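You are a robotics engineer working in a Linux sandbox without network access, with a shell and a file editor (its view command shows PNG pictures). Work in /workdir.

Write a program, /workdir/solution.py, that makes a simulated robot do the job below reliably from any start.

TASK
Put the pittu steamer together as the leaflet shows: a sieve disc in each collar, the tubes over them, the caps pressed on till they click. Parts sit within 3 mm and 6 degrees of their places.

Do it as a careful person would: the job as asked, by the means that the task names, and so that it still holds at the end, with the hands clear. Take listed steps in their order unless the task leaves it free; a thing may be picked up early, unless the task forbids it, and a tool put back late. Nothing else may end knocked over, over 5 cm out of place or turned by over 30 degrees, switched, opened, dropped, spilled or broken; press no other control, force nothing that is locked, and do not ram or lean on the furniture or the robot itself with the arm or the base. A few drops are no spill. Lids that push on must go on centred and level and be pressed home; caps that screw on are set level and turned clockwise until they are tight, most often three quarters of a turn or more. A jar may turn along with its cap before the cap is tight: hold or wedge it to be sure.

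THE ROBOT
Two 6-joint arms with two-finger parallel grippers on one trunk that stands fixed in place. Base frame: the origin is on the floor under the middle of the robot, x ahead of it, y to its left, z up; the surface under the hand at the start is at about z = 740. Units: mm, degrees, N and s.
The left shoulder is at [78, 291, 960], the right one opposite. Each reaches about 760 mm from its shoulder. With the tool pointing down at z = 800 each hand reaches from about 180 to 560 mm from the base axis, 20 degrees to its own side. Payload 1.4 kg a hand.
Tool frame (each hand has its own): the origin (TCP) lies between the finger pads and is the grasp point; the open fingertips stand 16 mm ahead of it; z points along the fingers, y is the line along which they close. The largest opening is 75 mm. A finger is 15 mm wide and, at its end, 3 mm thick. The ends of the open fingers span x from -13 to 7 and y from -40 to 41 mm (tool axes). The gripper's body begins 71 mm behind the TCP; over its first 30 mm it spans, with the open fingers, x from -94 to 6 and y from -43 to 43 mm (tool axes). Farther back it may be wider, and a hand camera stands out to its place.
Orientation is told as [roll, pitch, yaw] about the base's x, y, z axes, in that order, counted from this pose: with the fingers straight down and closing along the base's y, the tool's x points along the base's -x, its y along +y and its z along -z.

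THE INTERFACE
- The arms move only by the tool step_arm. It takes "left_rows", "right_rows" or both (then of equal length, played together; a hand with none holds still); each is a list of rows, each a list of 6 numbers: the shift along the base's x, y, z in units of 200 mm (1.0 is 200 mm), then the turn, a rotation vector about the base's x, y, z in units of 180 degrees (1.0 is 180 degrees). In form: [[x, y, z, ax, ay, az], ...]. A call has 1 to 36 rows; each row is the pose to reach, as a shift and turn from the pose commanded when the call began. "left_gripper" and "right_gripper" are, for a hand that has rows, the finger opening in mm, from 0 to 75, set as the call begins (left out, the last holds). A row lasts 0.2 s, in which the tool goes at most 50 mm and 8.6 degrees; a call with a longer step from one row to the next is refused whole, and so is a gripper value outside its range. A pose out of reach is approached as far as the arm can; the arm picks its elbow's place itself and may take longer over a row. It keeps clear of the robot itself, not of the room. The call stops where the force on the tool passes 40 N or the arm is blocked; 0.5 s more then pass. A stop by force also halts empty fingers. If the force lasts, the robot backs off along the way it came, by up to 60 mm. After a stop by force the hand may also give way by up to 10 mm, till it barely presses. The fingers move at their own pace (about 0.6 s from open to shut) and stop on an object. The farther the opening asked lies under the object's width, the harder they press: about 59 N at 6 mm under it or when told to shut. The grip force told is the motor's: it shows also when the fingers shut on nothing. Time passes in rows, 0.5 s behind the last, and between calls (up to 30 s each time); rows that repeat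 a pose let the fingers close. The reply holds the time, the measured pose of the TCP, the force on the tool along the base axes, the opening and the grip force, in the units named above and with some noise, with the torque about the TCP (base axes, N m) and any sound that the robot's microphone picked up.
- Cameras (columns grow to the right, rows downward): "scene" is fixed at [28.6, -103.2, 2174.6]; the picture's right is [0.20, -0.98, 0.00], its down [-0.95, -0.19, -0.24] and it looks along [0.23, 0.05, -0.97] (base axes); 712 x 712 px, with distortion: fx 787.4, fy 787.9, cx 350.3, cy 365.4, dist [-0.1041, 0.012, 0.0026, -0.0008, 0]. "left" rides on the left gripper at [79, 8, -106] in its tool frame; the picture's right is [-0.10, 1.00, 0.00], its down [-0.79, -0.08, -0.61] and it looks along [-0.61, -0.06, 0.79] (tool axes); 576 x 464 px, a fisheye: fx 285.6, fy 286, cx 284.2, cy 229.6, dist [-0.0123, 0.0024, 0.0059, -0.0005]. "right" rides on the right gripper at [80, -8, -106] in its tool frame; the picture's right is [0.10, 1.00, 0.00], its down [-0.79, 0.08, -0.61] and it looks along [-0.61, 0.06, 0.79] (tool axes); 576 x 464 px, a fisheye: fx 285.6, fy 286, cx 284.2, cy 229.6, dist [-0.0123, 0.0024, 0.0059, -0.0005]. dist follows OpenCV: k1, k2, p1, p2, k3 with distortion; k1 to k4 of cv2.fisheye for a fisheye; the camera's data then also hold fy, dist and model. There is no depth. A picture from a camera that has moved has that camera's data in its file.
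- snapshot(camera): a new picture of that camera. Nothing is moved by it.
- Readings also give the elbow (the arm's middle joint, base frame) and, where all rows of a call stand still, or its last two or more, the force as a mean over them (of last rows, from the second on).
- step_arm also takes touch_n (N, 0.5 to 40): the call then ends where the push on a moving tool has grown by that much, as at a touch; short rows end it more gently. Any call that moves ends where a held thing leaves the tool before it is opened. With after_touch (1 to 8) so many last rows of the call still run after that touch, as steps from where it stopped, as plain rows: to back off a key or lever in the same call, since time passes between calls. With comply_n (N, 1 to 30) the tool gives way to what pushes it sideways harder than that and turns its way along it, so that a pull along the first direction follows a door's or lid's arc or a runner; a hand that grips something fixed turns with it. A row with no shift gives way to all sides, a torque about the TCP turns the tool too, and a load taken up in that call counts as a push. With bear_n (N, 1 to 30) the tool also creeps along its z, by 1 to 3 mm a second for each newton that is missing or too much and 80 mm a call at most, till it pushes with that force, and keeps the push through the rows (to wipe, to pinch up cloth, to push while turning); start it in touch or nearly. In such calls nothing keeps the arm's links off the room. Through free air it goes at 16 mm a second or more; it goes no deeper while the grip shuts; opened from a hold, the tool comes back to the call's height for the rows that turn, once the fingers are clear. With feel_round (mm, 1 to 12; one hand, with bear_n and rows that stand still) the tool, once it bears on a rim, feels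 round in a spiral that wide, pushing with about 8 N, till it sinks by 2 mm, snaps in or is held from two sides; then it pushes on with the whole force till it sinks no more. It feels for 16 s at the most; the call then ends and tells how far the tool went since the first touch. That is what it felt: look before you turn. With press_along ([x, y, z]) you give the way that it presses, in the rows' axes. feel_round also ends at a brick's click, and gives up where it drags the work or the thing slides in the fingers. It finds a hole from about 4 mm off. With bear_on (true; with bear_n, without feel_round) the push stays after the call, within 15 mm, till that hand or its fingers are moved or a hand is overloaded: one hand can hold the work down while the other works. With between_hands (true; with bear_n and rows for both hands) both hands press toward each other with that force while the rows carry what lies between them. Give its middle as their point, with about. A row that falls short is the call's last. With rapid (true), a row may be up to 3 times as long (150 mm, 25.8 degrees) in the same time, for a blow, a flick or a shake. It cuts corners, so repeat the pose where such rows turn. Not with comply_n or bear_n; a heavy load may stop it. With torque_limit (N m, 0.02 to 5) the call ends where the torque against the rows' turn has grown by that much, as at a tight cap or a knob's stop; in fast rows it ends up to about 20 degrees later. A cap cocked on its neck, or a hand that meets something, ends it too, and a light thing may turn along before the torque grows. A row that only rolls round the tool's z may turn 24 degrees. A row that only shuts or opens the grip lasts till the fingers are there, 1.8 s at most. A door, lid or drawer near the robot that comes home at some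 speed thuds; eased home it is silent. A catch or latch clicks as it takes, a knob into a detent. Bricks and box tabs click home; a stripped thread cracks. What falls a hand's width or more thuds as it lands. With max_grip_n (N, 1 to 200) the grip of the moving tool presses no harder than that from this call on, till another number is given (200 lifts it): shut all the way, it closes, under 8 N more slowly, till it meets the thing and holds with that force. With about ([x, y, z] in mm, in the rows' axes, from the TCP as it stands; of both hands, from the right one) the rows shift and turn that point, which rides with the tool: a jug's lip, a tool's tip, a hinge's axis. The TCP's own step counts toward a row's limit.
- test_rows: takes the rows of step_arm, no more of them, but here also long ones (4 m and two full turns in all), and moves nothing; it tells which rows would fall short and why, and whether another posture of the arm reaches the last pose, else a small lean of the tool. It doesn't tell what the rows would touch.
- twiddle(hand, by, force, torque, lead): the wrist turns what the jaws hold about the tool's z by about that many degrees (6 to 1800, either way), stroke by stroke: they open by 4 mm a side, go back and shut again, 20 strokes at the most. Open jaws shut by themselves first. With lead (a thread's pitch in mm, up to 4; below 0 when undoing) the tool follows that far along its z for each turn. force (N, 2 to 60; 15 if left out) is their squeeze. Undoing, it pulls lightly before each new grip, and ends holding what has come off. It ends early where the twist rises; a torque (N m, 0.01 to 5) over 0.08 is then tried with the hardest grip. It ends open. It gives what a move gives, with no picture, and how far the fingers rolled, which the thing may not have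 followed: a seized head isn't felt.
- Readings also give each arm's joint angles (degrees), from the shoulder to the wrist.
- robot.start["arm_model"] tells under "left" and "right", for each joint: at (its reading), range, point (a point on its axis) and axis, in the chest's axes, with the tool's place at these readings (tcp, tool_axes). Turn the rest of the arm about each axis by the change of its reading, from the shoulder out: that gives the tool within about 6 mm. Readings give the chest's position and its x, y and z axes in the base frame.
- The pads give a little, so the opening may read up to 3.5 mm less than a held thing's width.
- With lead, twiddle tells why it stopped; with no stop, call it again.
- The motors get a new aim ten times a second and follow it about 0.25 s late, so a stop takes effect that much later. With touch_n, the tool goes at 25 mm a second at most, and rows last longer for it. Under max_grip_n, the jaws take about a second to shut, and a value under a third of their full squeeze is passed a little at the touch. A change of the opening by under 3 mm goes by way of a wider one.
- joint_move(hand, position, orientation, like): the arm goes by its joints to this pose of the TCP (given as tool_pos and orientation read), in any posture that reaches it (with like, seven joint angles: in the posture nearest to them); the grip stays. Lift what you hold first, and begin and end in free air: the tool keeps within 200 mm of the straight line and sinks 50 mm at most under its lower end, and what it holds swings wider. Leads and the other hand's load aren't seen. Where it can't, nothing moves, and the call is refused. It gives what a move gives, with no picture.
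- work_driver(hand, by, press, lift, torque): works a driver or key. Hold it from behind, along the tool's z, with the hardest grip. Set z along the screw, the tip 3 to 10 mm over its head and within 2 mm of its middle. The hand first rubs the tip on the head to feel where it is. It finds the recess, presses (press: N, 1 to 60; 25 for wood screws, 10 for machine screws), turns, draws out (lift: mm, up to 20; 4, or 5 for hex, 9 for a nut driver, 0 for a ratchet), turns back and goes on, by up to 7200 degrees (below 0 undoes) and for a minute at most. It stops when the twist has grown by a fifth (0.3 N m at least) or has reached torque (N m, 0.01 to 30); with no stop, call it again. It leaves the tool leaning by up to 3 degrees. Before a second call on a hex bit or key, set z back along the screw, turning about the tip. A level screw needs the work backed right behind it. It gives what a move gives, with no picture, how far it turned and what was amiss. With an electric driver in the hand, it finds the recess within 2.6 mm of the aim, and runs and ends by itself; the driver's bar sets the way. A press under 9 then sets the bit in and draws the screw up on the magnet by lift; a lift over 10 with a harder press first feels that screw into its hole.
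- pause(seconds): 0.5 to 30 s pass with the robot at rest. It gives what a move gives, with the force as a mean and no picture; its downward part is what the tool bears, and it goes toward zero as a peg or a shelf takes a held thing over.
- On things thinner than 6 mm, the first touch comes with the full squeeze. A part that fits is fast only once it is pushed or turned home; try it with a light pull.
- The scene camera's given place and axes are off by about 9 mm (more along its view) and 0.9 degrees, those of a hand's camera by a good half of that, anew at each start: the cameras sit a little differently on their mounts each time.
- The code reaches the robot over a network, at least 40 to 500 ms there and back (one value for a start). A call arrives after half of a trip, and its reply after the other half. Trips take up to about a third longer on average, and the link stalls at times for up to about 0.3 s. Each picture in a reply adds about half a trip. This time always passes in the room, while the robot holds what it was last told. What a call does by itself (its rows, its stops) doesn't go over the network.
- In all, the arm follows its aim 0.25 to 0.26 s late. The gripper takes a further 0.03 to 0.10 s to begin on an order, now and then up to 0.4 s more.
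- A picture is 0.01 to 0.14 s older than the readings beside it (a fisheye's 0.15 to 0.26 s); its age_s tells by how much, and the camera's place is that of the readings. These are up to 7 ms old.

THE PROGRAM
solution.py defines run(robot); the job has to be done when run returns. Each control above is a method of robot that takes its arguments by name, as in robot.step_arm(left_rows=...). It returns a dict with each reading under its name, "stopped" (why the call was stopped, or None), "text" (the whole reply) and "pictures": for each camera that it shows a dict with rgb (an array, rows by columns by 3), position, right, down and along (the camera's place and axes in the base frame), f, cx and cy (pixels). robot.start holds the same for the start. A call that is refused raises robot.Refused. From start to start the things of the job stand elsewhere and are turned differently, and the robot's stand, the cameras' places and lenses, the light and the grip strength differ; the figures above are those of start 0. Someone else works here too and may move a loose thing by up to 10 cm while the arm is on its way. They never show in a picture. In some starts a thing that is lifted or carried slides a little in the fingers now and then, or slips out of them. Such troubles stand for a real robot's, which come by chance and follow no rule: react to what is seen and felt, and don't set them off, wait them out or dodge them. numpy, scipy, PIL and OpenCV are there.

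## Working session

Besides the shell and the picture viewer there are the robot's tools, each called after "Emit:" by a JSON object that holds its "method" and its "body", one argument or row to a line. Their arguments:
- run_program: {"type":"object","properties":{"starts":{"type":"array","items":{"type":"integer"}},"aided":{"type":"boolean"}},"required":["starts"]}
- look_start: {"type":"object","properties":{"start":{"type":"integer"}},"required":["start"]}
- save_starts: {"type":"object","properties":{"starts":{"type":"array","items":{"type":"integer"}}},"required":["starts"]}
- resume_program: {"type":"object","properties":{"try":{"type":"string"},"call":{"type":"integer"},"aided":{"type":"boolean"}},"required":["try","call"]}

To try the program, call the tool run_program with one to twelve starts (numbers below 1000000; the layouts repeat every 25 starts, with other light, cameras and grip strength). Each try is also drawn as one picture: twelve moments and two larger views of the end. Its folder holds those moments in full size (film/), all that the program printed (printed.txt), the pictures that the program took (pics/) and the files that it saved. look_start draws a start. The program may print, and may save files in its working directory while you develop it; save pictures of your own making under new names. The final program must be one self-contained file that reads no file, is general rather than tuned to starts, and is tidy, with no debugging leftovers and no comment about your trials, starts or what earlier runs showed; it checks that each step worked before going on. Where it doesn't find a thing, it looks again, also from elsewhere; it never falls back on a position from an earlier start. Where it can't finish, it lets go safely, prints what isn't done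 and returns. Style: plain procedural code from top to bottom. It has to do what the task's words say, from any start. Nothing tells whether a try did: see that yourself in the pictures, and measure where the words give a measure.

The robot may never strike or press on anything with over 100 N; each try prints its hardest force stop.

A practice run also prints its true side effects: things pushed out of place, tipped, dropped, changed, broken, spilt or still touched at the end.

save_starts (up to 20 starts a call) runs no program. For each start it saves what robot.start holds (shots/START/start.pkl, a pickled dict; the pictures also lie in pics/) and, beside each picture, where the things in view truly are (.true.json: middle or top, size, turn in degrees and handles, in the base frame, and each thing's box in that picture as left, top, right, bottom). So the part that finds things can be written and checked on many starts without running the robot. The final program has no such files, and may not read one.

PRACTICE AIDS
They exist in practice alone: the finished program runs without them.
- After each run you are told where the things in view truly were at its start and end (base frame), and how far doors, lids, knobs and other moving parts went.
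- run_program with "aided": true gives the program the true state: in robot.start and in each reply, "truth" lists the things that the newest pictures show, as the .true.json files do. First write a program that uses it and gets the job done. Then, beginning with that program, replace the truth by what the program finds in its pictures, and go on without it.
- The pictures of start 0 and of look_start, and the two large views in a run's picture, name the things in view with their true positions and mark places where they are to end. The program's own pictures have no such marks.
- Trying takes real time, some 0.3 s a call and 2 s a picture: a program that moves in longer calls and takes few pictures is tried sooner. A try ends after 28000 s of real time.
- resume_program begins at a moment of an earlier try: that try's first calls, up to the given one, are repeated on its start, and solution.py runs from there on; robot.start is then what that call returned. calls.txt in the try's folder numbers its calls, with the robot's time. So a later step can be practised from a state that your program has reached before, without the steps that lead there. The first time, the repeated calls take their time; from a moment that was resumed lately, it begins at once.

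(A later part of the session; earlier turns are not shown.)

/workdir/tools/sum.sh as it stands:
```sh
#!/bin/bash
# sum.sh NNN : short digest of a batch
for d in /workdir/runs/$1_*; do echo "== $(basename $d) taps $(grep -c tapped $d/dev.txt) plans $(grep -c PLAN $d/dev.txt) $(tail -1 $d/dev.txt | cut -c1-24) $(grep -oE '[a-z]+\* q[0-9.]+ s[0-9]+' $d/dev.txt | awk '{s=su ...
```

```bash
cd /workdir; cat src/5_*.py
```

```text
# ---------------------------------------------------------------- keeping clear

REST = np.array([-12.0, -22.0, 105.0, 76.0, 90.0, 0.0])
CLUTTER_HEIGHT = 270.0
TRUNK = ((175.0, 865.0), (130.0, 1000.0))
ROOMY = 30.0
TIGHT = 5.0


def on_map(values, points):
    """The values of a map of the table under points."""
    cells = np.clip(np.round((points[..., :2] - AREA_CORNER) / CELL).astype(int), 0, np.array(AREA_CELLS) - 1)
    return values[cells[..., 0], cells[..., 1]]


def gaps_to(part, points):
    local = carry(inv(part_pose(part)), points)
    out, z = np.hypot(local[..., 0], local[..., 1]), local[..., 2]
    return np.min([np.hypot(np.maximum(out - radius, 0), np.maximum(np.maximum(low - z, z - high), 0))
                   for radius, low, high in SHAPES[part["kind"]]["solids"]], axis=0)


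def clearance(job, arm, postures, opening, load=None, skip=()):
    """The least gap between the arm with its load (kind, pose in the tool's frame) and all else, for each posture.

    The parts in skip are meant to be touched by the fingers and the load, and so is the table, by the load.
    """
    centres, radii = body_balls(arm, postures, opening)
    gaps = centres[..., 2] - TABLE - radii + 14 * (radii < 2)
    if load is not None:
        points = carry(links(arm["hand"], true_base(arm), postures)[-1] @ load[1], skin(load[0]))
        centres, radii = np.concatenate([centres, points], 1), np.r_[radii, np.zeros(points.shape[1])]
        gaps = np.c_[gaps, points[..., 2] - TABLE + (ROOMY if skip else 0)]
    for front, top in TRUNK:
        beside = np.hypot(np.maximum(centres[..., 0] - front, 0), np.maximum(centres[..., 2] - top, 0))
        gaps = np.minimum(gaps, np.where(radii < 40, beside - radii + 8, np.inf))
    above = np.maximum(centres[..., 2] - TABLE - CLUTTER_HEIGHT, 0)
    room = on_map(job["room"], centres) + job["leeway"]
    gaps = np.minimum(gaps, np.where(above > 0, np.hypot(np.maximum(room, 0), above), room) - radii)
    for part in known(job):
        if part["arm"] is None and (part in skip or part not in job["ignored"]):
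            gaps = np.minimum(gaps, gaps_to(part, centres) - radii + ROOMY * (radii < 2) * (part in skip))
    for other in job["arms"].values():
        if other is not arm:
            balls, sizes = body_balls(other, true_joints(other)[None], other["opening"])
            for ball, size in zip(balls[0, sizes > 10][::2], sizes[sizes > 10][::2]):
                gaps = np.minimum(gaps, norm(centres - ball, axis=2) - radii - size - 40)
    return gaps.min(1)


def route(job, arm, goal, opening):
    """The postures by which to reach goal with room to spare, or None where there is no way."""
    nodes, load = [true_joints(arm), goal, REST], arm["held"] and (arm["held"]["kind"], arm["held"]["pose"])
    for end in nodes[:2]:
        pose = tool_pose(arm, end)
        inward = -circle(np.radians([bearing_of(arm["hand"], pose[:3, 3])]))[0]
        detours = [joints_for(arm, shift(*(inward * pull + UP * rise)) @ pose)
                   for rise in (0, 50, 110, 170, 230) for pull in (0, 70, 150) if rise or pull]
        nodes += [joints for joints in detours if joints is not None]
    nodes = np.array(nodes)
    lengths = norm((nodes[:, None] - nodes) * (8, 8, 6, 4, 3, 1.5), axis=2)
    weights, checked = lengths + 60, np.zeros(lengths.shape, bool)
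    least = min(2, clearance(job, arm, nodes[:1], opening, load)[0] - 2)
    while True:
        totals, before = dijkstra(weights, indices=0, return_predecessors=True)
        path = [1]
        while path[0]:
            path.insert(0, before[path[0]])
        legs = [(a, b) for a, b in zip(path, path[1:]) if not checked[a, b]]
        if not legs:
            log("  route", len(path) - 1, round(totals[1]), len(nodes), checked.sum() // 2, level=2)  #dev
            return nodes[path[1:]] if totals[1] < 1e6 else None
        for a, b in legs:
            postures = np.linspace(nodes[a], nodes[b], int(lengths[a, b] / 18) + 3)[1:-1]
            gaps = clearance(job, arm, postures, opening, load)
            crowding = np.mean(np.maximum(ROOMY + 10 - gaps, 0) ** 2) / 40
            weights[a, b] = weights[b, a] = 60 + lengths[a, b] * (1 + crowding) + 1e6 * (gaps.min() < least)
            checked[a, b] = checked[b, a] = True


# ---------------------------------------------------------------- choosing grips and places
# A grip: at is the point of the part that is gripped, ahead how far that lies beyond the TCP, width the part's width
# there, open the opening round it, back how far from it the empty hand waits, leans how the fingers may lean.
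# A grip with tips is for a part that has fallen over. At each lean it is let go that far from upright: it then
# rights itself or, tipped by more than FALLEN, lies where it can be gripped better.
# A step: the part goes on a part of another kind, at one of points, depth deep; it arrives so high over its seat,
# best within reach of a shoulder. A hold: the tool's pose in the frame of the part, with the tool facing along x.

STEEP, FLAT = (0, 10, 18, 26, 33, 39, 45, 52), (60, 68, 75, 82)
GRIPS = [
    dict(kind="pot", at=(0, 84, 75), ahead=6, width=4.4, open=40, back=50, leans=STEEP),
    dict(kind="pot", at=(0, -84, 75), ahead=6, width=4.4, open=40, back=50, leans=STEEP),
    dict(kind="lid", at=(0, 52, 23), ahead=9, width=48.5, open=68, back=45, leans=STEEP),
    dict(kind="lid", at=(0, -52, 23), ahead=9, width=48.5, open=68, back=45, leans=STEEP),
    dict(kind="disc", at=(0, 0, 16), ahead=9, width=10.5, open=30, back=45, leans=STEEP),
    dict(kind="tube", at=(0, 0, 76), ahead=0, width=59.0, open=75, back=85, leans=STEEP),
    dict(kind="tube", at=(0, 0, 108), ahead=0, width=53.0, open=75, back=60, leans=FLAT),
    dict(kind="cap", at=(0, 0, 26), ahead=7, width=18.2, open=40, back=40, leans=STEEP),
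    dict(kind="disc", at=(0, 0, 1), ahead=9, width=41.0, open=62, back=50,
         leans=(100, 110, -100, -110, 135, 160, -130), tips=(52, 52, -52, -52, 128, 128, -128)),
    dict(kind="tube", at=(0, 0, 72), ahead=3, width=59.0, open=75, back=70,
         leans=(50, 65, -50, -60, 100, 125, -92), tips=(0, 0, 0, 0, 90, 90, -90)),
    dict(kind="tube", at=(0, 0, 108), ahead=3, width=53.0, open=75, back=60, leans=(70, 85, -70, -80), tips=(0,) * 4),
    dict(kind="cap", at=(0, 0, 6), ahead=9, width=58.0, open=75, back=55,
         leans=(100, 112, -100, -112, 148, 173, -140), tips=(52, 52, -52, -52, 141, 141, -141)),
]
STEPS = {
    "lid": dict(on="pot", points=[UP * 74], depth=8, over=45, reach=520),
    "disc": dict(on="lid", points=[centre + UP * 21 for centre in COLLARS], depth=5, over=40, reach=505),
    "tube": dict(on="lid", points=[centre + UP * 10 for centre in COLLARS], depth=16, over=68, reach=485),
    "cap": dict(on="tube", points=[UP * 114], depth=11, over=42, reach=455),
}
SWINGS = np.array([0, 20, -20, 40, -40, 65, -65])
ALL_ROUND = np.arange(-120, 121, 15)
FALLEN = 60.0
LIFT = 40.0
AWKWARD = 40.0
NO_PLAN = dict(cost=np.inf, strain=np.inf)


def tool_at(hold, frame, yaw):
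    """The tool pose, facing yaw, that has a part lie like frame."""
    return frame @ turn(2, float(yaw)) @ hold


def present_hold(arm):
    back = inv(arm["held"]["pose"])
    return turn(2, -np.degrees(np.arctan2(-back[0, 1], back[1, 1]))) @ back


def seat_place(seat):
    """A seat is a part and a point in its frame, or None and a point on the table."""
    return np.array(seat[1]) if seat[0] is None else carry(seat[0]["pose"], seat[1])


def height_of_arrival(part, seat):
    return LIFT if seat[0] is None else STEPS[part["kind"]]["over"]


def best_yaw(job, way, frame, yaws, lift, skip, load=None):
    """The least cost of holding a part like frame, lifting it there and drawing back, and the yaw that has it."""
    arm, grip, options = way["arm"], way["grip"], []
    for yaw in yaws:
        pose = tool_at(way["hold"], frame, yaw)
        swing = abs((yaw - bearing_of(arm["hand"], frame[:3, 3]) + 180) % 360 - 180)
        poses = pose, shift(0, 0, lift) @ pose, pose @ shift(0, 0, -grip["back"] / 2), pose @ shift(0, 0, -grip["back"])
        postures = [joints_for(arm, each) for each in poses if swing < 70 or "tips" in grip]
        if postures and all(joints is not None for joints in postures):
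            options.append((yaw, swing, postures))
    if not options:
        return np.inf, None
    yaws, swings, postures = map(np.array, zip(*options))
    laden = clearance(job, arm, postures[:, :2].reshape(-1, 6), grip["open"], load, skip)
    empty = clearance(job, arm, postures[:, 2:].reshape(-1, 6), grip["open"], None, skip)
    gaps = np.minimum(laden, empty).reshape(-1, 2).min(1)
    spare = np.minimum(postures - JOINT_LOW, JOINT_HIGH - postures)[..., 3:].min((1, 2))
    costs = (0.15 * swings + 0.3 * abs(way["lean"] - 20) + np.maximum(62 - postures[..., 2].min(1), 0) ** 2 / 40
             + np.maximum(8 - spare, 0) ** 2 / 4 + np.maximum(ROOMY - gaps, 0) ** 2 / 20)
    costs[gaps < TIGHT] = np.inf
    return costs.min(), yaws[costs.argmin()]


def ways_to_hold(job, kind, fallen=False):
    """Each arm, grip and lean for a kind of part, with the hold and the part's pose over its seat as it is let go."""
    return [dict(arm=arm, grip=grip, lean=lean, hold=aim(grip["at"], 0.0, float(lean)) @ shift(0, 0, -grip["ahead"]),
                 tip=abs(tip), release=resting(kind, 14 * (0 < abs(tip) < FALLEN), tip))
            for arm in job["arms"].values() for grip in GRIPS if grip["kind"] == kind and ("tips" in grip) == fallen
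            for lean, tip in zip(grip["leans"], grip.get("tips", np.zeros(len(grip["leans"]))))]


def ways_to_grip(job, part):
    """Each way to grip a part, with its cost. The lid is gripped by a collar, across the line to its middle."""
    if part["arm"] is not None:
        return [dict(part["arm"]["plan"], hold=present_hold(part["arm"]), cost=0.0)]
    ways, (frame, heading) = [], untwisted(part["pose"])
    skip = stack_of(part) + (known(job, "pot") + known(job, "lid")) * int(frame[2, 3] > TABLE + 60)
    for way in ways_to_hold(job, part["kind"], tilt_of(frame) > FALLEN):
        yaws = bearing_of(way["arm"]["hand"], frame[:3, 3]) + SWINGS
        if part["kind"] == "lid":
            yaws = yaw_of(inv(frame) @ part["pose"]) + np.array([0, 120, 240]) - 90 * np.sign(way["grip"]["at"][1])
        elif "tips" in way["grip"]:
            yaws = [heading + 180 * (way["lean"] < 0)]
        cost, yaw = best_yaw(job, way, frame, yaws, LIFT, skip)
        cost += 15 * part["failed"].count((way["arm"]["hand"], way["lean"])) + 5 * len(part["failed"])
        if yaw is not None:
            ways.append(dict(way, cost=cost, part=part, grasp=inv(part["pose"]) @ tool_at(way["hold"], frame, yaw)))
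    return sorted(ways, key=lambda way: way["cost"])


def strain_at(job, way, part, seat):
    """The cost of setting the part in seat, and the yaw for it. A hand that leans far sees little of the seat."""
    skip, foot, lying = [part] + stack_of(seat[0]) + seated(job, "disc"), seat_place(seat), way["tip"] > FALLEN
    swings = ALL_ROUND[abs(ALL_ROUND) >= 90 * lying] if "tips" in way["grip"] else SWINGS
    cost, yaw = best_yaw(job, dict(way, hold=way["release"] @ way["hold"]), shift(*foot),
                         bearing_of(way["arm"]["hand"], foot) + swings, height_of_arrival(part, seat), skip,
                         (part["kind"], inv(way["hold"])))
    return cost + 4 * max(way["lean"] - 39, 0) * (seat[0] is not None) + 80 * lying, yaw


def plan_move(job, part, seats):
    """The cheapest way to bring part to one of seats, a list of (seat, its own cost), in one go."""
    best = NO_PLAN
    for way in ways_to_grip(job, part):
        for seat, extra in seats:
            if way["cost"] + extra < best["cost"]:
                strain, yaw = strain_at(job, way, part, seat)
                if way["cost"] + extra + strain < best["cost"]:
                    best = dict(way, cost=way["cost"] + extra + strain, strain=strain, seat=seat, yaw=yaw)
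    return best


def cheapest(plans):
    return min([NO_PLAN, *plans], key=lambda plan: plan["cost"])


def shoulder_near(part):
    return nominal_base("left" if part_pose(part)[1, 3] > 0 else "right")[:2, 3]


def free_seats(job, kind):
    """The seats that still wait for this kind of part; those farthest from the arm cost least."""
    taken = [seat_place(part["seat"]) for part in seated(job, kind)]
    seats = [(parent, point) for parent in known(job, STEPS[kind]["on"]) for point in STEPS[kind]["points"]
             if all(norm(seat_place((parent, point)) - place) > 10 for place in taken)]
    shoulder = np.mean([shoulder_near(part) for part in loose(job, kind)], axis=0)
    spans = [norm(seat_place(seat)[:2] - shoulder) for seat in seats]
    return [(seat, (max(spans) - span) * (0.6 if kind == "tube" else 0.1)) for seat, span in zip(seats, spans)]


def gap_beside(part, places, radius):
    """The gap on the table between a part and something of this radius at one or many places."""
    shape, pose = SHAPES[part["kind"]], part_pose(part)
    reach = np.hypot(shape["radius"], shape["height"] / 2 * norm(pose[:2, 2]))
    return norm(places - middle_of(part["kind"], pose)[:2], axis=-1) - reach - radius


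def choose_site(job, pot):
    """Where to build: in easy reach of the arms, with the fewest things to move first."""
    sites = np.vstack([part_pose(pot)[:2, 3], cell_places()[::2, ::2].reshape(-1, 2)])
    if pot["moves"] > 0 or len(pot["failed"]) > 2 or any(part["seat"] for part in known(job)):
        return sites[0]
    costs = np.where((on_map(job["floor"], sites) < 115) | (sites[:, 0] < 395), np.inf, 45.0)
    costs[0] = np.inf if astray(pot) else 0
    for part in loose(job):
        if part is not pot:
            beyond = np.maximum(norm(sites - shoulder_near(part), axis=1) - STEPS[part["kind"]]["reach"], 0)
            costs += beyond**2 / (150 if part["kind"] == "lid" else 450)
            costs[1:] += (gap_beside(part, sites[1:], 96) < 12) * (300 if part["kind"] == "lid" else 22)
    return sites[costs.argmin()]


def plan_aside(job, part, hands=tuple(SIDE)):
    """A move of the part to a roomy spot on the table, in easy reach of one of hands and out of the steamer's way."""
    spots, radius, seats = cell_places()[::5, ::5].reshape(-1, 2), SHAPES[part["kind"]]["radius"], []
    room = np.min([on_map(job["floor"], spots) - radius, norm(spots - job["site"], axis=1) - 140 - radius]
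                  + [gap_beside(other, spots, radius) for other in known(job) if other["arm"] is None], axis=0)
    for hand in hands:
        shoulder = nominal_base(hand)[:2, 3]
        costs = (abs(norm(spots - shoulder, axis=1) - 430) / 10 + np.maximum(60 - room, 0) ** 2 / 60
                 + abs(spots[:, 1] - shoulder[1]) / 40 + np.maximum(norm(job["site"] - shoulder) - 450, 0) / 5)
        costs += sum(60.0 * (norm(spots - place[:2], axis=1) < 90) for place in job["barred"])
        costs[room < 15] = np.inf
        for _ in range(9):
            best = costs.argmin()
            seats.append(((None, np.r_[spots[best], TABLE]), costs[best]))
            costs[norm(spots - spots[best], axis=1) < 70] = np.inf
    return plan_move(job, part, seats)


def plan_rescue(job):
    """A move that puts a fallen part right."""
    return cheapest(plan_aside(job, part) for part in loose(job)
                    if part["kind"] != "pot" and astray(part) and len(part["failed"]) < 6)


def plan_site(job):
    """The next move toward having the pot on the site, unless it is there."""
    pot = known(job, "pot")[0]
    if norm(job["site"] - pot["pose"][:2, 3]) < 1:
        return NO_PLAN
    in_the_way = [part for part in loose(job) if part is not pot and gap_beside(part, job["site"], 96) < 12]
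    if in_the_way:
        return cheapest(plan_aside(job, part) for part in in_the_way)
    return plan_move(job, pot, [((None, np.r_[job["site"], TABLE]), 0)])


def plan_seating(job):
    """A move that seats the next part or, where that is awkward, lays one down for a better hand or hold."""
    kind = next_kind(job)
    parts = [part for part in loose(job, kind) if not astray(part)]
    seats = free_seats(job, kind) if parts else []
    plan = cheapest(plan_move(job, part, seats) for part in parts)
    if plan["strain"] < AWKWARD or not seats:
        return plan
    strain, hand = min((strain_at(job, way, parts[0], seat)[0], way["arm"]["hand"]) for way in ways_to_hold(job, kind)
                       for seat, _ in seats if plan is NO_PLAN or seat is plan["seat"])
    relay = cheapest(plan_aside(job, part, [hand]) for part in parts
                     if strain + AWKWARD < plan["strain"] and part["moves"] < (5 if plan is NO_PLAN else 2))
    return plan if relay is NO_PLAN else relay


def gap_in(plan, other):
    """The least gap that a plan leaves between the arm and another part, at the grip and at the seat."""
    arm, grip = plan["arm"], plan["grip"]
    ends = (plan["part"]["pose"] @ plan["grasp"],
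            tool_at(plan["release"] @ plan["hold"], shift(*seat_place(plan["seat"])), plan["yaw"]))
    postures = [joints_for(arm, pose @ shift(0, 0, -back)) for pose in ends for back in (0, grip["back"])]
    centres, radii = body_balls(arm, np.array([joints for joints in postures if joints is not None]), grip["open"])
    return (gaps_to(other, centres) - radii).min()


def plan_with_room(job, planner, depth):
    """The planner's move or, where loose parts make it far harder than a clear table would, a move of one of them."""
    plan = planner(job)
    if plan["cost"] < AWKWARD or depth == 0:
        return plan
    movable = [part for part in loose(job) if part["kind"] != "pot" and part["moves"] < 4]
    ideal = planner(dict(job, ignored=movable))
    if ideal["cost"] + AWKWARD < plan["cost"]:
        blockers = [other for other in movable if other is not ideal["part"] and gap_in(ideal, other) < ROOMY]
        for other in sorted(blockers, key=lambda blocker: gap_in(ideal, blocker)):
            clearing = plan_with_room(job, lambda state: plan_aside(state, other), depth - 1)
            if clearing is not NO_PLAN:
                return clearing
    return plan


def plan_next(job):
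    """The next move. In turn: what is held, what has fallen, bringing the pot nearer, and seating a part."""
    job["site"] = choose_site(job, known(job, "pot")[0])
    for arm in job["arms"].values():
        if arm["held"] is not None:
            part, way = arm["held"], arm["plan"]
            fit = (part["kind"] == next_kind(job) and "tips" not in way["grip"]
                   and part["failed"].count((arm["hand"], way["lean"])) < 2)
            plan = plan_move(job, part, free_seats(job, part["kind"])) if fit else NO_PLAN
            return plan_aside(job, part) if plan is NO_PLAN else plan
    plans = (plan_with_room(job, planner, 2) for planner in (plan_rescue, plan_site, plan_seating))
    return next((plan for plan in plans if plan is not NO_PLAN), NO_PLAN)
```

```bash
cd /workdir; cat src/6_*.py
```

```text
# ---------------------------------------------------------------- looking

VIEWS = (((340, 230, 1000), -25, 10), ((370, 340, 970), 15, 15), ((470, 200, 980), 0, 30), ((260, 310, 990), -10, 8))
SURE = {"lid": 0.6, "pot": 0.7, "cap": 0.72, "disc": 0.62, "tube": 0.45}
FALLS = {  # how a fallen part may lie: the height of what bears it, and its tilt
    "pot": ((0, 12), (0, 24)),
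    "lid": ((0, 14), (0, 28), (0, 42), (0, 56), (80, 0), (66, 12)),
    "disc": ((0, 128), (84, 0), (86, 22), (97, 0)),
    "cap": ((0, 141), (84, 20), (99, 0), (205, 0), (190, 25)),
    "tube": ((0, 90), (84, 0), (99, 0), (99, 90)),
}


def view_pose(hand, view):
    (x, y, z), yaw, lean = view
    return aim((x, y * SIDE[hand], z), yaw * SIDE[hand], lean)


def snap(job, camera, fingers_too=False):
    picture = job["robot"].snapshot(camera=camera)["pictures"][camera]
    if fingers_too:
        fit_mount(job, prepare(job, camera, picture, True))
    shot = prepare(job, camera, picture)
    shot["rgb"] = picture["rgb"]  #dev
    return shot


def check_all(job, shot, first=()):
    """Tracks the parts in the picture, those in first at first and farther round. Returns the total quality.

    A loose part that is missed more often than seen is given up.
    """
    covered = seated(job, "disc") + [pot for pot in known(job, "pot") for lid in known(job, "lid")
                                     if norm(part_pose(lid)[:3, 3] - part_pose(pot)[:3, 3] - UP * 74) < 30]
    total = 0.0
    for part in [*first] + [part for part in known(job) if part not in first]:
        amounts = (1.0, 4.0, 12.0) if part["arm"] else (1.5, 6.0) if part["done"] else (2.5, 10.0)
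        fit = None if part in covered else track(job, shot, part, amounts if part in first else (1.0,))
        part["seen"] = fit and True  #dev
        if part in first:
            part["found"] = fit and True
        near = part in first or shot["camera"] == "scene" or norm((part_pose(part) - shot["pose"])[:3, 3]) < 350
        if fit or fit is False and near:
            part["trust"] = min(part["trust"] + 1, 2) if fit else max(part["trust"] - 1, -2)
            total += fit and fit["quality"]
        if part["trust"] < 0 and part["arm"] is None and not part["done"]:
            log("  GIVENUP", part["kind"], part["pose"][:3, 3])  #dev
            give_up(part)
    shot["pose"] = camera_pose(job, shot["camera"])
    return total


def register(job, shot):
    """Tracks the parts while the camera's place is still in doubt: from several parts in turn, keeping the best."""
    owners = [job, job["scene"], *job["arms"].values(), *job["parts"]]
    before, trials = [dict(owner) for owner in owners], []
    for first in known(job)[:2] + known(job, "cap") + known(job, "disc")[:1] or [None]:
        job["spread"] = job["spread"].copy()
        total = check_all(job, shot, [first] if first else [])
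        trials.append((total, [dict(owner) for owner in owners]))
        for owner, state in zip(owners, before):
            owner.update(state)
    log("  register", [round(t[0], 1) for t in trials])  #dev
    for owner, state in zip(owners, max(trials, key=lambda trial: trial[0])[1]):
        owner.update(state)
    shot["pose"] = camera_pose(job, shot["camera"])


def observe(job, camera, first=()):
    """Takes a picture and tracks the parts in it."""
    shot = snap(job, camera)
    check_all(job, shot, first)
    report(job, shot, first)  #dev
    return shot


def look_again(job, arm, parts):
    """Looks from the other hand for those of the parts that this hand's picture did not show."""
    unsure = [part for part in parts if part["pose"] is not None and not part["found"]]
    if unsure:
        observe(job, next(hand for hand in SIDE if hand != arm["hand"]), unsure)


def vacant_for(job, radius):
    """The cells in the arms' range where something of this radius has room beside the known parts."""
    places = cell_places()
    vacant = np.any([norm(places - nominal_base(hand)[:2, 3], axis=2) < 760 for hand in SIDE], axis=0)
    for other in known(job):
        vacant &= other["arm"] is not None or gap_beside(other, places, radius) > -12
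    return vacant


def discover(job, shot):
    """Searches the whole picture for the missing parts, standing on the table."""
    for kind in (kind for kind in SURE if missing(job, kind)):
        radius = SHAPES[kind]["radius"]
        scores, counts = score_map(shot, kind, blockers_of(job, None), shift(0, 0, TABLE), vacant_for(job, radius))
        peaks = best_cells(scores * (counts > 0.3), len(missing(job, kind)) + 4, 1.6 * radius)
        candidates = [best_turn(shot, kind, shift(*place, TABLE)) for place, score in peaks
                      if score > 0.25 and on_wood(shot, kind, place)]
        job.setdefault("cands", []).extend((shot["camera"], kind, *each) for each in candidates)  #dev
        for pose, score in sorted(candidates, key=lambda candidate: -candidate[1]):
            for part in missing(job, kind)[:1] if score > SURE[kind] else ():
                part.update(pose=pose, trust=0)
                enter(job, shot, part)
                log("found", shot["camera"], kind, pose[:2, 3], round(score, 2))  #dev
                if not track(job, shot, part, (2.0,)):
                    give_up(part)
    measure_room(job)


def hunt(job, shots, part, falls):
    """Searches several pictures together for a missing part, which stands on the table or lies in one of these ways."""
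    kind, blockers, candidates = part["kind"], blockers_of(job, None), []
    blurred = [dict(shot, cues=cv2.GaussianBlur(shot["cues"], (0, 0), 1.2)) for shot in shots]
    on_pot = sum((gap_beside(pot, cell_places(), 0) < 5 for pot in known(job, "pot")), np.zeros(AREA_CELLS)) > 0
    for support, tilt in ((0, 0), *falls):
        region = on_pot if support else vacant_for(job, 0 if tilt else SHAPES[kind]["radius"])
        region = region & (job["floor"] > 0) if tilt else region
        for heading in range(0, 360, 360 if tilt == 0 else 15 if tilt == 90 else 30 if tilt > 30 else 45):
            rest = turn(2, float(heading)) @ resting(kind, TABLE + support, tilt)
            maps = np.array([score_map(shot, kind, blockers, rest, region) for shot in blurred])
            scores = maps.prod(1).sum(0) / (maps[:, 1].sum(0) + 0.7)
            candidates += [(shift(*place, 0) @ rest, score) for place, score in best_cells(scores, 4, 30) if score > 0]
    candidates = [pose for pose, score in sorted(candidates, key=lambda candidate: -candidate[1]) if all(
        norm(middle_of(kind, pose) - middle_of(other, at)) > SHAPES[kind]["radius"] * (other not in ("pot", "lid"))
        for other, at in blockers)]
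    fits = [(shift(0, 0, 0), 0.0)]
    for pose in candidates[:16]:
        turned = max((best_turn(shot, kind, pose) for shot in shots), key=lambda option: option[1])[0]
        pose, score = polish(shots, kind, turned, blockers, job["random"])
        fits.append((pose, score - 0.1 * sum(norm((pose - before)[:3, 3]) < 15 for before in part["hunts"])))
    job["fits"] = fits  #dev
    pose, score = max(fits, key=lambda fit: fit[1])
    part["hunts"].append(pose)
    log("hunted", kind, score, middle_of(kind, pose), tilt_of(pose), untwisted(pose)[1])  #dev
    if score > 0.35:
        part.update(pose=pose, trust=2)
        forget(job, part, slack_of(part, 3.0) + np.eye(6) * 0.05**2)
        measure_room(job)


def measure_room(job):
    """Maps how far each cell is from other things (room), and from them or the table's edge (floor).

    Where a part stands there is nothing else, and a small patch of clutter there was that part.
    """
    job["clutter"] = ndimage.binary_fill_holes(job["clutter"])
    blobs = ndimage.label(job["clutter"])[0]
    areas = np.bincount(blobs.ravel()) * CELL**2
    for part in (part for part in loose(job) if part["arm"] is None):
        under = gap_beside(part, cell_places(), 0) < 10
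        small = areas[blobs] < 3000 + 6 * SHAPES[part["kind"]]["radius"] ** 2
        job["clutter"] &= ~(under | small & np.isin(blobs, blobs[under]))
    job["room"] = CELL * (ndimage.distance_transform_edt(~job["clutter"])
                          - ndimage.distance_transform_edt(job["clutter"]))
    job["floor"] = np.minimum(job["room"], job["inside"])


def enter(job, shot, part):
    """Gives a newly found part the doubt of the camera that found it."""
    forget(job, part, slack_of(part, 4.0) + np.eye(6) * 0.05**2)
    middle = middle_of(part["kind"], part["pose"])
    sight = middle - shot["pose"][:3, 3]
    effect = camera_effect(job, shot["camera"], middle)[:3]
    tie = np.eye(len(job["spread"]))
    tie[part["slot"]:part["slot"] + 2] += effect[:2] - np.outer(sight[:2] / sight[2], effect[2])
    job["spread"] = tie @ job["spread"] @ tie.T


def table_cells(job, shot):
    """The cells in which the picture shows the bare table, and those in which it shows a thing that is no part."""
    feet = np.dstack([cell_places(), np.full(AREA_CELLS, TABLE)])
    mask, spots, sight = shot["mask"].copy(), pixels(shot, feet), shot["pose"][:3, 3] - feet
    for part in known(job):
        corners = pixels(shot, carry(part_pose(part), skin(part["kind"])))
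        cv2.fillConvexPoly(mask, cv2.convexHull(corners.astype(np.int32)), 0)
    shown = sample(cv2.erode(mask, np.ones((9, 9), np.uint8)), spots) > 0.99
    shown &= sight[..., 2] > 0.5 * norm(sight, axis=2)
    wooden = abs(sample(shot["cues"], spots)[..., 2]) < 0.6
    return ndimage.binary_opening(shown & wooden, iterations=2), shown & ~wooden


def map_table(job, shots):
    """Maps the cells that other things take up, and how far each cell lies inside the table's front edge."""
    places, (wood, other) = cell_places(), np.any([table_cells(job, shot) for shot in shots], axis=0)
    middle = np.flatnonzero(wood.any(0) & (abs(places[0, :, 1]) < 450))
    across, front = places[0, middle, 1], places[wood.argmax(0)[middle], 0, 0]
    slope = min(np.linspace(-0.5, 0.5, 101), key=lambda k: np.ptp(np.percentile(front - k * across, (10, 60))))
    job["inside"] = places[..., 0] - slope * places[..., 1] - np.percentile(front - slope * across, 35)
    clutter = ndimage.binary_opening(other & ~wood & (job["inside"] > 20))
    blobs = ndimage.label(ndimage.binary_dilation(clutter, iterations=4))[0] * clutter
    job["clutter"] = clutter & (np.bincount(blobs.ravel())[blobs] > 160)
    measure_room(job)
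    job["dbg"] = wood, other, job["clutter"]  #dev


def follow_steamer(job, shot, lid):
    """Finds the half-built steamer again by its lid, after it has been moved as a whole."""
    old = lid["pose"]
    rest = shift(-old[0, 3], -old[1, 3], 0) @ old
    scores, counts = score_map(shot, "lid", [], rest, gap_beside(lid, cell_places(), 0) < 60)
    place = best_cells(scores * (counts > 0.3), 1, 0)[0][0]
    pose, score = best_turn(shot, "lid", shift(*place, 0) @ rest)
    log("follow", old[:2, 3], place, score)  #dev
    if score > 0.35 and norm(place - old[:2, 3]) > 6:
        steamer = [part for part in known(job) if lid in stack_of(part) or part in stack_of(lid)]
        moved = np.zeros((len(job["spread"]), 6))
        for part in steamer:
            part["pose"] = pose @ inv(old) @ part["pose"]
            moved[states(part)] = lever(pose[:3, 3], part["pose"][:3, 3])
        job["spread"] += moved @ np.diag([4.0, 4.0, 0, 0, 0, 5.0]) ** 2 @ moved.T
        check_all(job, shot, [lid])


def look_over(job, camera):
    """Checks where everything stands in a new picture, refines the map and searches for what is missing."""
    shot = observe(job, camera)
    for lid in seated(job, "lid"):
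        if lid["trust"] < 1:
            follow_steamer(job, shot, lid)
    job["clutter"] &= ~table_cells(job, shot)[0]
    discover(job, shot)
    return shot


def survey(job):
    """Calibrates the cameras, finds the parts and maps the table."""
    for hand, arm in job["arms"].items():
        fit_mount(job, prepare(job, hand, job["robot"].start["pictures"][hand], True))
        take_command(job, arm, REST)
    note(job, job["robot"].pause(seconds=1.0))
    for hand in SIDE:
        snap(job, hand, True)
    shots = [snap(job, "scene")]
    discover(job, shots[0])
    for hand, arm in job["arms"].items():
        for view in VIEWS:
            glide(job, arm, [joints_for(arm, view_pose(hand, view))])
            shots.append(snap(job, hand))
            (register if view is VIEWS[0] else check_all)(job, shots[-1])
            report(job, shots[-1], known(job))  #dev
            discover(job, shots[-1])
            if view is VIEWS[2]:
                shots.append(look_over(job, "scene"))
        glide(job, arm, [REST])
    shots = [dict(shot, pose=camera_pose(job, "scene")) if shot["camera"] == "scene" else shot for shot in shots]
    for part in missing(job):
        hunt(job, shots, part, ())
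    map_table(job, shots)
```

```bash
cd /workdir; cat src/7_*.py src/8_*.py
```

```text
# ---------------------------------------------------------------- picking and placing

SEARCH = np.vstack([np.zeros((2, 2)), 1.2 * circle(np.radians(144 * np.arange(5)))[:, :2],
                    2.4 * circle(np.radians(160 * np.arange(9)))[:, :2]])
SHOULDER = np.eye(6)[1]
EMPTY = 2.0


def travel(job, arm, pose, opening=None):
    """Takes the tool to pose by a clear way. Returns whether it got there."""
    goal = joints_for(arm, pose)
    way = None if goal is None else route(job, arm, goal, max(arm["opening"], opening or 0))
    return way is not None and not glide(job, arm, way, opening=opening)


def slide(job, arm, poses, speed=15.0, free=True):
    """Moves the tool in straight lines through poses, as far as they are in reach. Returns whether all went well."""
    postures = [true_joints(arm)]
    for start, end in zip([tool_pose(arm), *poses], poses):
        step = step_between(start, end)
        shares = np.linspace(0, 1, int(norm(step[:3]) / 12) + 2)[1:]
        postures += [joints_for(arm, nudge(start, step * share)) for share in shares]
    return not glide(job, arm, [joints for joints in postures if joints is not None], speed, free=free)


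def take_hold(job, plan):
    """Notes that the part now rides in the fingers, which have drawn it to their middle."""
    arm, part = plan["arm"], plan["part"]
    pose = inv(tool_pose(arm)) @ part["pose"]
    pose[1, 3] = -plan["grip"]["at"][1]
    part.update(pose=pose, arm=arm, seat=None, done=False)
    arm.update(held=part, plan=plan)
    forget(job, part, slack_of(part, 1.5))


def put_in_seat(job, part, seat):
    """Notes that the held part now stands in seat or lies on the table, and ties its estimate to what bears it."""
    parent, pose, effect = seat[0], part_pose(part), part_effect(job, part)
    if part["arm"]["plan"]["tip"] < FALLEN:
        pose = shift(*((*pose[:2, 3], TABLE) if parent is None else seat_place(seat))) @ turn(2, yaw_of(pose))
    part["arm"]["held"] = None
    part.update(pose=pose, arm=None, seat=parent and seat, done=parent is not None, trust=1)
    tie = np.eye(len(job["spread"]))
    if parent is None:
        tie[states(part)] = effect * np.array([[1], [1], [0], [0], [0], [0]])
    else:
        tie[states(part)] = lever(parent["pose"][:3, 3], pose[:3, 3]) @ part_effect(job, parent)
    job["spread"] = tie @ job["spread"] @ tie.T
    job["spread"][states(part), states(part)] += slack_of(part, 1.0 if parent else 2.0) + np.eye(6) * 1e-3


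def still_held(job, arm, beside=()):
    """Checks that the fingers are not empty, and looks for their part and those beside. Returns the picture or None."""
    if arm["held"] is not None and arm["opening"] < EMPTY:
        log("  LOST from the hand", arm["held"]["kind"], arm["opening"])  #dev
        give_up(arm["held"])
    return arm["held"] and observe(job, arm["hand"], [arm["held"], *beside])


def pick(job, plan):
    """Grips the part and lifts it. Returns whether it is in the hand."""
    arm, part, grip, grasp = plan["arm"], plan["part"], plan["grip"], plan["grasp"]
    back = shift(0, 0, -grip["back"])
    if not travel(job, arm, part["pose"] @ grasp @ back, grip["open"]):
        return False
    part["trust"], expected = 0, part["pose"][:3, 3]
    shot = observe(job, arm["hand"], [part])
    if not part["found"] or norm(part["pose"][:3, 3] - expected) > 18:
        discover(job, shot)
        return False
    if slide(job, arm, [part["pose"] @ grasp @ back, part["pose"] @ grasp]):
        part["trust"] = 1
        observe(job, arm["hand"], [part])
        joints = joints_for(arm, part["pose"] @ grasp)
        if part["found"] is not False and joints is not None:
            settle(job, arm, joints, UP * grip["ahead"], 1.3)
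            set_jaws(job, arm, 0)
    log("  gripped", arm["opening"], step_between(part["pose"] @ grasp, tool_pose(arm)))  #dev
    if arm["opening"] < EMPTY or abs(arm["opening"] - grip["width"]) > 3.5:
        set_jaws(job, arm, grip["open"])
        slide(job, arm, [tool_pose(arm) @ back])
        return False
    take_hold(job, plan)
    slide(job, arm, [shift(0, 0, LIFT) @ tool_pose(arm)])
    return bool(still_held(job, arm))


def tool_over(arm, place, yaw):
    return tool_at(arm["plan"]["release"] @ present_hold(arm), shift(*place), yaw)


def height_over(part, seat):
    """How far the held part is from being all the way down."""
    return part_pose(part)[2, 3] - part["arm"]["plan"]["release"][2, 3] - seat_place(seat)[2]


def landing(arm, joints, goal):
    """Brings the held part to the height of goal by the shoulder alone.

    Returns that posture, the shift that is then left to goal, and the shift that a degree of each joint makes.
    """
    for _ in range(3):
        foot = (tool_pose(arm, joints) @ arm["held"]["pose"])[:3, 3]
        moves = jacobian(arm["hand"], links(arm["hand"], true_base(arm), joints), foot)[:3]
        joints = joints + SHOULDER * (goal[2] - foot[2]) / moves[2, 1]
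    return joints, goal - foot, moves


def line_up(job, arm, goal, yaw):
    """Hovers the held part where the shoulder alone lowers it upright onto goal; the wrist makes the fine steps."""
    part, entry = arm["held"], joints_for(arm, tool_over(arm, goal, yaw))
    if entry is None:
        return False
    hover = landing(arm, entry, goal + UP * 8)[0]
    for attempt in range(14):
        now = true_joints(arm)
        landed, off, moves = landing(arm, now, goal)
        trim = np.zeros(6)
        trim[[1, 3, 4]] = np.linalg.solve(moves[:, [1, 3, 4]], off)
        tilt, trimmed_tilt = (tilt_of(tool_pose(arm, joints) @ part["pose"]) for joints in (landed, landed + trim))
        gap, within = part_pose(part)[2, 3] - goal[2], 0.55 + 0.03 * attempt
        log("  line", attempt, off[:2], "gap", round(gap, 1), "tilt", round(tilt, 2), round(trimmed_tilt, 2), level=2)  #dev
        if 2 < gap < 15 and norm(off[:2]) < within and tilt < 1.2:
            break
        if 3 < gap < 15 and trimmed_tilt < 0.9 + 0.02 * attempt:
            joints = now + trim * (1 - SHOULDER) * (abs(trim) * norm(moves[:2], axis=0) > 0.6 * within)
        else:
            joints = np.where(abs(hover - now) > (0.08, 0.3, 0.15, 0.1, 0.1, 0.3), hover, now)
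        if glide(job, arm, [joints]):
            return False
    return True


def find_seat(job, arm, seat, yaw):
    """Lowers the held part onto the rim of its seat, a little aside each time, till it goes in."""
    part = arm["held"]
    depth = STEPS[part["kind"]]["depth"]
    if not slide(job, arm, [tool_over(arm, seat_place(seat) + UP * (depth + 10), yaw)], 12):
        return False
    for offset in SEARCH:
        if not still_held(job, arm, [seat[0]]) or False in (part["found"], seat[0]["found"]):
            return False
        goal = seat_place(seat) + (*offset, depth)
        if not line_up(job, arm, goal, yaw):
            return False
        if glide(job, arm, [landing(arm, true_joints(arm), goal - UP * 10)[0]], 4, free=False):
            return False
        log("  tapped", offset, part_pose(part)[:3, 3] - seat_place(seat))  #dev
        if height_over(part, seat) < depth - 2.0:
            return True
        glide(job, arm, [landing(arm, true_joints(arm), goal + UP * 9)[0]], 6, free=False)
    return False


def push(job, arm, force):
    """Bears straight down on the held part with this force (N)."""
    frames = links(arm["hand"], nominal_base(arm["hand"]), arm["read"])
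    middle = carry(frames[-1], UP * arm["plan"]["grip"]["ahead"])
    command = at_ease(arm) + torques(arm["hand"], frames, middle, force) / STIFFNESS
    send(job, arm, [*np.linspace(arm["command"], command, 4)[1:], command, command])


def press_home(job, arm, seat):
    """Lowers the held part all the way and presses on it, on a cap till it clicks. Returns whether it is home."""
    part = arm["held"]
    slide(job, arm, [shift(0, 0, -height_over(part, seat) - 3) @ tool_pose(arm)], 5, free=False)
    needs_click = part["kind"] == "cap" and seat[0] is not None
    for force in (6, 10, 14, 19, 25) if needs_click else (5, 9):
        push(job, arm, force)
        log("  pushed", force, part_pose(part)[:3, 3] - seat_place(seat), job["clicked"])  #dev
        if job["clicked"] if needs_click else height_over(part, seat) < 2.5:
            break
    push(job, arm, 2)
    return job["clicked"] or not needs_click


def sits_right(job, shot, part):
    """Checks in the picture that the part is in its seat; where not, its estimate becomes what the picture shows."""
    part["done"] = False
    fit = locate(job, shot, part, 2.0)
    off = step_between(part["pose"], fit["pose"]) if fit else np.zeros(6)
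    log("  sits", part["kind"], off if fit else fit, level=1 if fit is not None else 4)  #dev
    if fit is False and part["kind"] == "disc":
        give_up(part)
    elif norm(off[:2]) > 3 or off[2] > 3 or norm(off[3:5]) > (2 if part["kind"] == "lid" else 4):
        part["pose"] = fit["pose"]
        job["spread"][states(part), states(part)] += slack_of(part, 0.7)
    else:
        part["done"] = fit is not False
    return part["done"]


def arrive(job, plan):
    """Brings the held part over its seat. Returns whether both are seen, and under a tube the disc is in place."""
    arm, part, seat = plan["arm"], plan["part"], plan["seat"]
    there = travel(job, arm, tool_over(arm, seat_place(seat) + UP * height_of_arrival(part, seat), plan["yaw"]))
    if not there and arm["opening"] > EMPTY:
        job["barred"].append(seat_place(seat))
    parents = stack_of(seat[0])[:1]
    for parent in parents:
        parent["trust"] = 0
    shot = still_held(job, arm, parents)
    if not (there and shot):
        return False
    look_again(job, arm, [part, *parents])
    if any(each["found"] is False or each["pose"] is None for each in [part, *parents] if parents):
        return False
    return all(sits_right(job, shot, disc) for disc in seated(job, "disc")
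               if part["kind"] == "tube" and norm(seat_place(disc["seat"]) - seat_place(seat)) < 20)


def place(job, plan):
    """Sets the held part in its seat and lets go. Returns whether it sits there."""
    arm, part, seat = plan["arm"], plan["part"], plan["seat"]
    parent, job["clicked"] = seat[0], False
    if not arrive(job, plan):
        return False
    tipped = 0 < plan["tip"] < FALLEN
    if parent is None:
        slide(job, arm, [tool_over(arm, seat_place(seat) + UP * (0 if tipped else 8), plan["yaw"])], 12)
    if not (tipped or (parent is None or find_seat(job, arm, seat, plan["yaw"])) and press_home(job, arm, seat)):
        slide(job, arm, [shift(0, 0, LIFT) @ tool_pose(arm)])
        still_held(job, arm)
        return False
    put_in_seat(job, part, seat)
    set_jaws(job, arm, plan["grip"]["open"])
    slide(job, arm, [tool_pose(arm) @ shift(0, 0, -plan["grip"]["back"])])
    part["moves"] += 1
    shot = observe(job, arm["hand"], [parent or part])
    if parent is None:
        return part["found"] is not False
    return job["clicked"] or len(part["failed"]) > 3 or sits_right(job, shot, part)


# ---------------------------------------------------------------- the job

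def park(job):
    for arm in job["arms"].values():
        if abs(arm["read"] - REST).max() > 10:
            travel(job, arm, tool_pose(arm, REST + arm["error"][JOINTS]))


def wanted(job):
    """The missing parts that are still worth a search, and the steamer's lid if it was not seen where it belongs."""
    return ([part for part in missing(job) if len(part["hunts"]) < 4]
            + [lid for lid in seated(job, "lid") if lid["trust"] < 0])


def search(job, shots, thorough):
    """Looks round from the empty hands while something is wanted, and at last hunts for it in all the pictures."""
    for hand, arm in job["arms"].items():
        for view in VIEWS:
            for rise in (0, 40, 80) if (thorough or wanted(job)) and arm["held"] is None else ():
                pose = shift(0, 0, rise) @ view_pose(hand, view)
                joints = joints_for(arm, pose)
                roomy = joints is not None and clearance(job, arm, joints[None], 75)[0] > ROOMY
                if roomy and travel(job, arm, pose, 75):
                    shots += [look_over(job, camera) for camera in [hand] + ["scene"] * (view is VIEWS[2])]
                    break
        park(job)
    for part in wanted(job):
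        if part["pose"] is None:
            hunt(job, shots, part, FALLS[part["kind"]])


def take_stock(job, thorough):
    """Clears the view, checks where everything stands, and looks for what is missing."""
    park(job)
    shot = look_over(job, "scene")
    for disc in seated(job, "disc"):
        if all(gap_beside(tube, disc["pose"][:2, 3], 0) > 0 for tube in known(job, "tube")):
            sits_right(job, shot, disc)
    search(job, [shot], thorough)


def assemble(job):
    """Seats the parts in the leaflet's order, one move at a time.

    Where there is no move to make it looks round again, and then goes closer to the map's clutter, which is drawn wide.
    """
    idle = 0
    for _ in range(60):
        take_stock(job, idle == 1)
        if next_kind(job) is None or idle > 3:
            return
        job["leeway"] = 9.0 * max(idle - 1, 0)
        plan = plan_next(job) if known(job, "pot") else NO_PLAN
        log_plan(plan)  #dev
        idle = idle + 1 if plan is NO_PLAN else 0
        if idle:
            continue
        arm, part = plan["arm"], plan["part"]
        if not ((arm["held"] is part or pick(job, plan)) and place(job, plan)):
            log("FAILED", part["kind"])  #dev
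            part["failed"].append((arm["hand"], plan["lean"]))
            if len(part["failed"]) % 3 == 2 and part["arm"] is None and part["seat"] is None:
                give_up(part)


def empty_hands(job):
    """Sets down whatever is still held and draws the arms back."""
    for arm in job["arms"].values():
        for _ in range(3):
            plan = NO_PLAN if arm["held"] is None else plan_aside(job, arm["held"])
            if plan is not NO_PLAN:
                place(job, plan)
    park(job)


def run(robot):
    job = begin(robot)
    try:
        survey(job)
        dump_map(job)  #dev
        assemble(job)
        empty_hands(job)
    except robot.Refused as refusal:
        print("Stopped, as a move was refused:", refusal)
    undone = [part["kind"] for part in job["parts"][1:] if not part["done"]]
    print("Not in place: " + ", ".join(undone) if undone else "The steamer is put together.")
```

```bash
cd /workdir; tools/sum.sh 022 14; cat dev/x7.py
```

```text
== 022_start500 taps 10 plans 14 [338 813] cpu 90.4948893 lid*s165 
[33 80] STOPPED stopped in row 11 (left hand): the held thing left the tool; the commanded pose is now the measured one t: 80.0
[34 81]   LOST from the hand pot 0.0
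[34 81] FAILED pot
[68 162]   LOST from the hand lid 0.1
[68 162] FAILED lid
[263 630]   LOST from the hand cap 0.0
[263 630] FAILED cap
== 022_start501 taps 10 plans 11 [308 746] cpu 78.4213924 
== 022_start502 taps 6 plans 14 [307 922] cpu 2216.12536 
[29 76]   GIVENUP pot [543.86   1.84 740.  ]
[29 76] FAILED pot
[43 111]   LOST from the hand lid 0.4
[43 111] FAILED lid
[182 460]   LOST from the hand tube 0.1
[182 460] FAILED tube
[203 524] hunted tube 0.20366552608588917 [ 455.08 -122.45  752.58] 67.94456646039788 -115.79943720287322
[241 665] hunted tube 0.21762420171982086 [711.42 349.82 757.85] 90.6608017505963 -93.2733602244276
[284 825] hunted tube 0.24062311587782126 [697.15 351.31 759.78] 85.4535088263796 -91.93895279597984
[284 825] PLAN none
[304 922] hunted tube 0.21610369974807372 [739.8  352.53 770.45] 83.48910570606667 -87.55703006934455
[304 922] PLAN none
[305 922] PLAN none
[306 922] PLAN none
== 022_start503 taps 10 plans 14 [330 773] cpu 86.7328231 
[59 130]   LOST from the hand lid 0.0
[59 130] FAILED lid
[168 390]   LOST from the hand tube 0.2
[168 390] FAILED tube
[302 707]   LOST from the hand cap 0.0
[302 707] FAILED cap
== 022_start504 taps 10 plans 15 [353 958] cpu 287.914286 
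[41 100]   LOST from the hand cap 0.0
[41 100] FAILED cap
[46 118]   GIVENUP pot [540.54 -12.1  740.01]
[46 118] FAILED pot
[149 387]   LOST from the hand disc 0.1
[149 387] FAILED disc
[171 459] hunted disc 0.6238446974132388 [345.9  -23.58 849.68] 5.199853801002289 -157.6696176747874
== 022_start505 taps 11 plans 15 [346 910] cpu 116.817351 
[87 224]   LOST from the hand disc 0.1
[87 224] FAILED disc
[250 654]   LOST from the hand cap 0.1
[250 654] FAILED cap
[283 744] STOPPED stopped in row 12 (right hand): the held thing left the tool; the commanded pose is now the measured one t: 743.
[284 745]   LOST from the hand cap 0.0
[284 745] FAILED cap
[299 782]   LOST from the hand cap 0.1
[299 782] FAILED cap
== 022_start506 taps 4 plans 16 [316 922] cpu 1152.28490 lid*s151 lid*s207 disc*s468 
[57 144]   LOST from the hand lid 0.0
[57 144] FAILED lid
[80 217] hunted lid 0.7648450792882366 [429.03 -63.41 826.95] 0.48935316695407427 116.18870312873268
[142 391]   LOST from the hand disc 0.0
[142 391] FAILED disc
[182 487]   LOST from the hand disc 0.1
[182 487] FAILED disc
[204 552] hunted disc 0.5539028217494875 [468.15 -89.54 851.55] 6.331937785487632 171.24862836121616
[212 603] FAILED disc
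[223 632] FAILED disc
[234 661] FAILED disc
[256 740] hunted disc 0.5736241997308295 [426.41 -11.84 851.32] 18.72071064066063 -151.82434518088337
[268 801] FAILED disc
[292 870] PLAN none
== 022_start507 taps 10 plans 14 [332 930] cpu 85.0591221 
[49 133]   GIVENUP pot [617.35 -48.2  740.  ]
[49 133] FAILED pot
== 022_start508 taps 10 plans 16 [364 925] cpu 733.459373 
[40 87]   LOST from the hand pot 0.0
[40 87] FAILED pot
[54 123]   LOST from the hand lid 0.0
[54 123] FAILED lid
[77 196] hunted lid 0.7620464437397508 [463.43  39.84 833.14] 10.03815634948382 82.81719463942196
[280 700]   LOST from the hand cap 0.0
[280 700] FAILED cap
[335 840] FAILED cap
[339 859] FAILED cap
== 022_start509 taps 10 plans 14 [349 870] cpu 91.1834271 pot*s108 tube*s511 tube*s208 
[211 514] STOPPED stopped in row 12 (right hand): the held thing left the tool; the commanded pose is now the measured one t: 514.
[212 515]   LOST from the hand tube 0.0
[212 515] FAILED tube
== 022_start510 taps 10 plans 14 [360 923] cpu 106.822650 
[56 152] STOPPED stopped in row 11 (right hand): the held thing left the tool; the commanded pose is now the measured one t: 151.8
[57 153]   LOST from the hand pot 0.0
[57 153] FAILED pot
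[298 752]   LOST from the hand cap 0.2
[298 752] FAILED cap
== 022_start511 taps 3 plans 18 [383 1196] cpu 2263.9848 
[78 191]   LOST from the hand lid 0.0
[78 191] FAILED lid
[101 261] hunted lid 0.7742059797578706 [418.66 -23.87 836.77] 0.8692675291244573 -139.3622252232974
[116 320]   LOST from the hand lid 0.0
[116 320] FAILED lid
[138 386] hunted lid 0.7568153637820824 [400.77 -16.89 837.01] 0.41548016435164553 -21.861284781983805
[242 676]   LOST from the hand disc 0.2
[242 676] FAILED disc
[264 753] hunted disc 0.5748917062838595 [347.44 -52.87 849.74] 5.819252102319923 -168.37745557539768
[272 804] FAILED disc
[294 880] hunted disc 0.47697300582872404 [347.56 -51.75 848.05] 7.9593081475535 -177.6247044862063
[303 934] FAILED disc
[314 968] FAILED disc
[323 998] FAILED disc

# experiment: the fingers open by themselves now and then while something is carried
_glide, _send, _SLIP = glide, send, dict(armed=False, rng=None, n=0)
def glide(job, arm, waypoints, speed=40.0, opening=None, free=True):
    _SLIP["armed"] = free and arm["held"] is not None and arm["opening"] > EMPTY and speed > 12
    try: return _glide(job, arm, waypoints, speed, opening, free)
    finally: _SLIP["armed"] = False
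def send(job, arm, commands, opening=None):
    if _SLIP["rng"] is None: _SLIP["rng"] = np.random.default_rng(int(abs(job["robot"].start["left_tool_pos"][0]) * 10))
    rng, armed = _SLIP["rng"], _SLIP["armed"]; _SLIP["armed"] = False
    if armed and len(commands) > 9 and _SLIP["n"] < 3 and rng.random() < (0.14 if len(commands) > 14 else 0.05):
        _SLIP["n"] += 1
        cut = rng.integers(4, len(commands) - 3)
        _send(job, arm, commands[:cut], opening)
        part = arm["held"]; where = part_pose(part)[:3, 3]
        _send(job, arm, [arm["command"]] * 2, min(arm["opening"] + 22, 75))
        _send(job, arm, [arm["command"]] * 4, 0)
        take_command(job, arm, at_ease(arm))
        job["robot"].snapshot(camera="scene")
        log("DROPPED", part["kind"], "from", where.round(), "opening", arm["opening"], [(t["centre"], t["tilt"]) for t in _LOG["rec"].truth or [] if _NAMES.get(t["name"]) == part["kind"]])
        return "slipped"
    return _send(job, arm, commands, opening)
```

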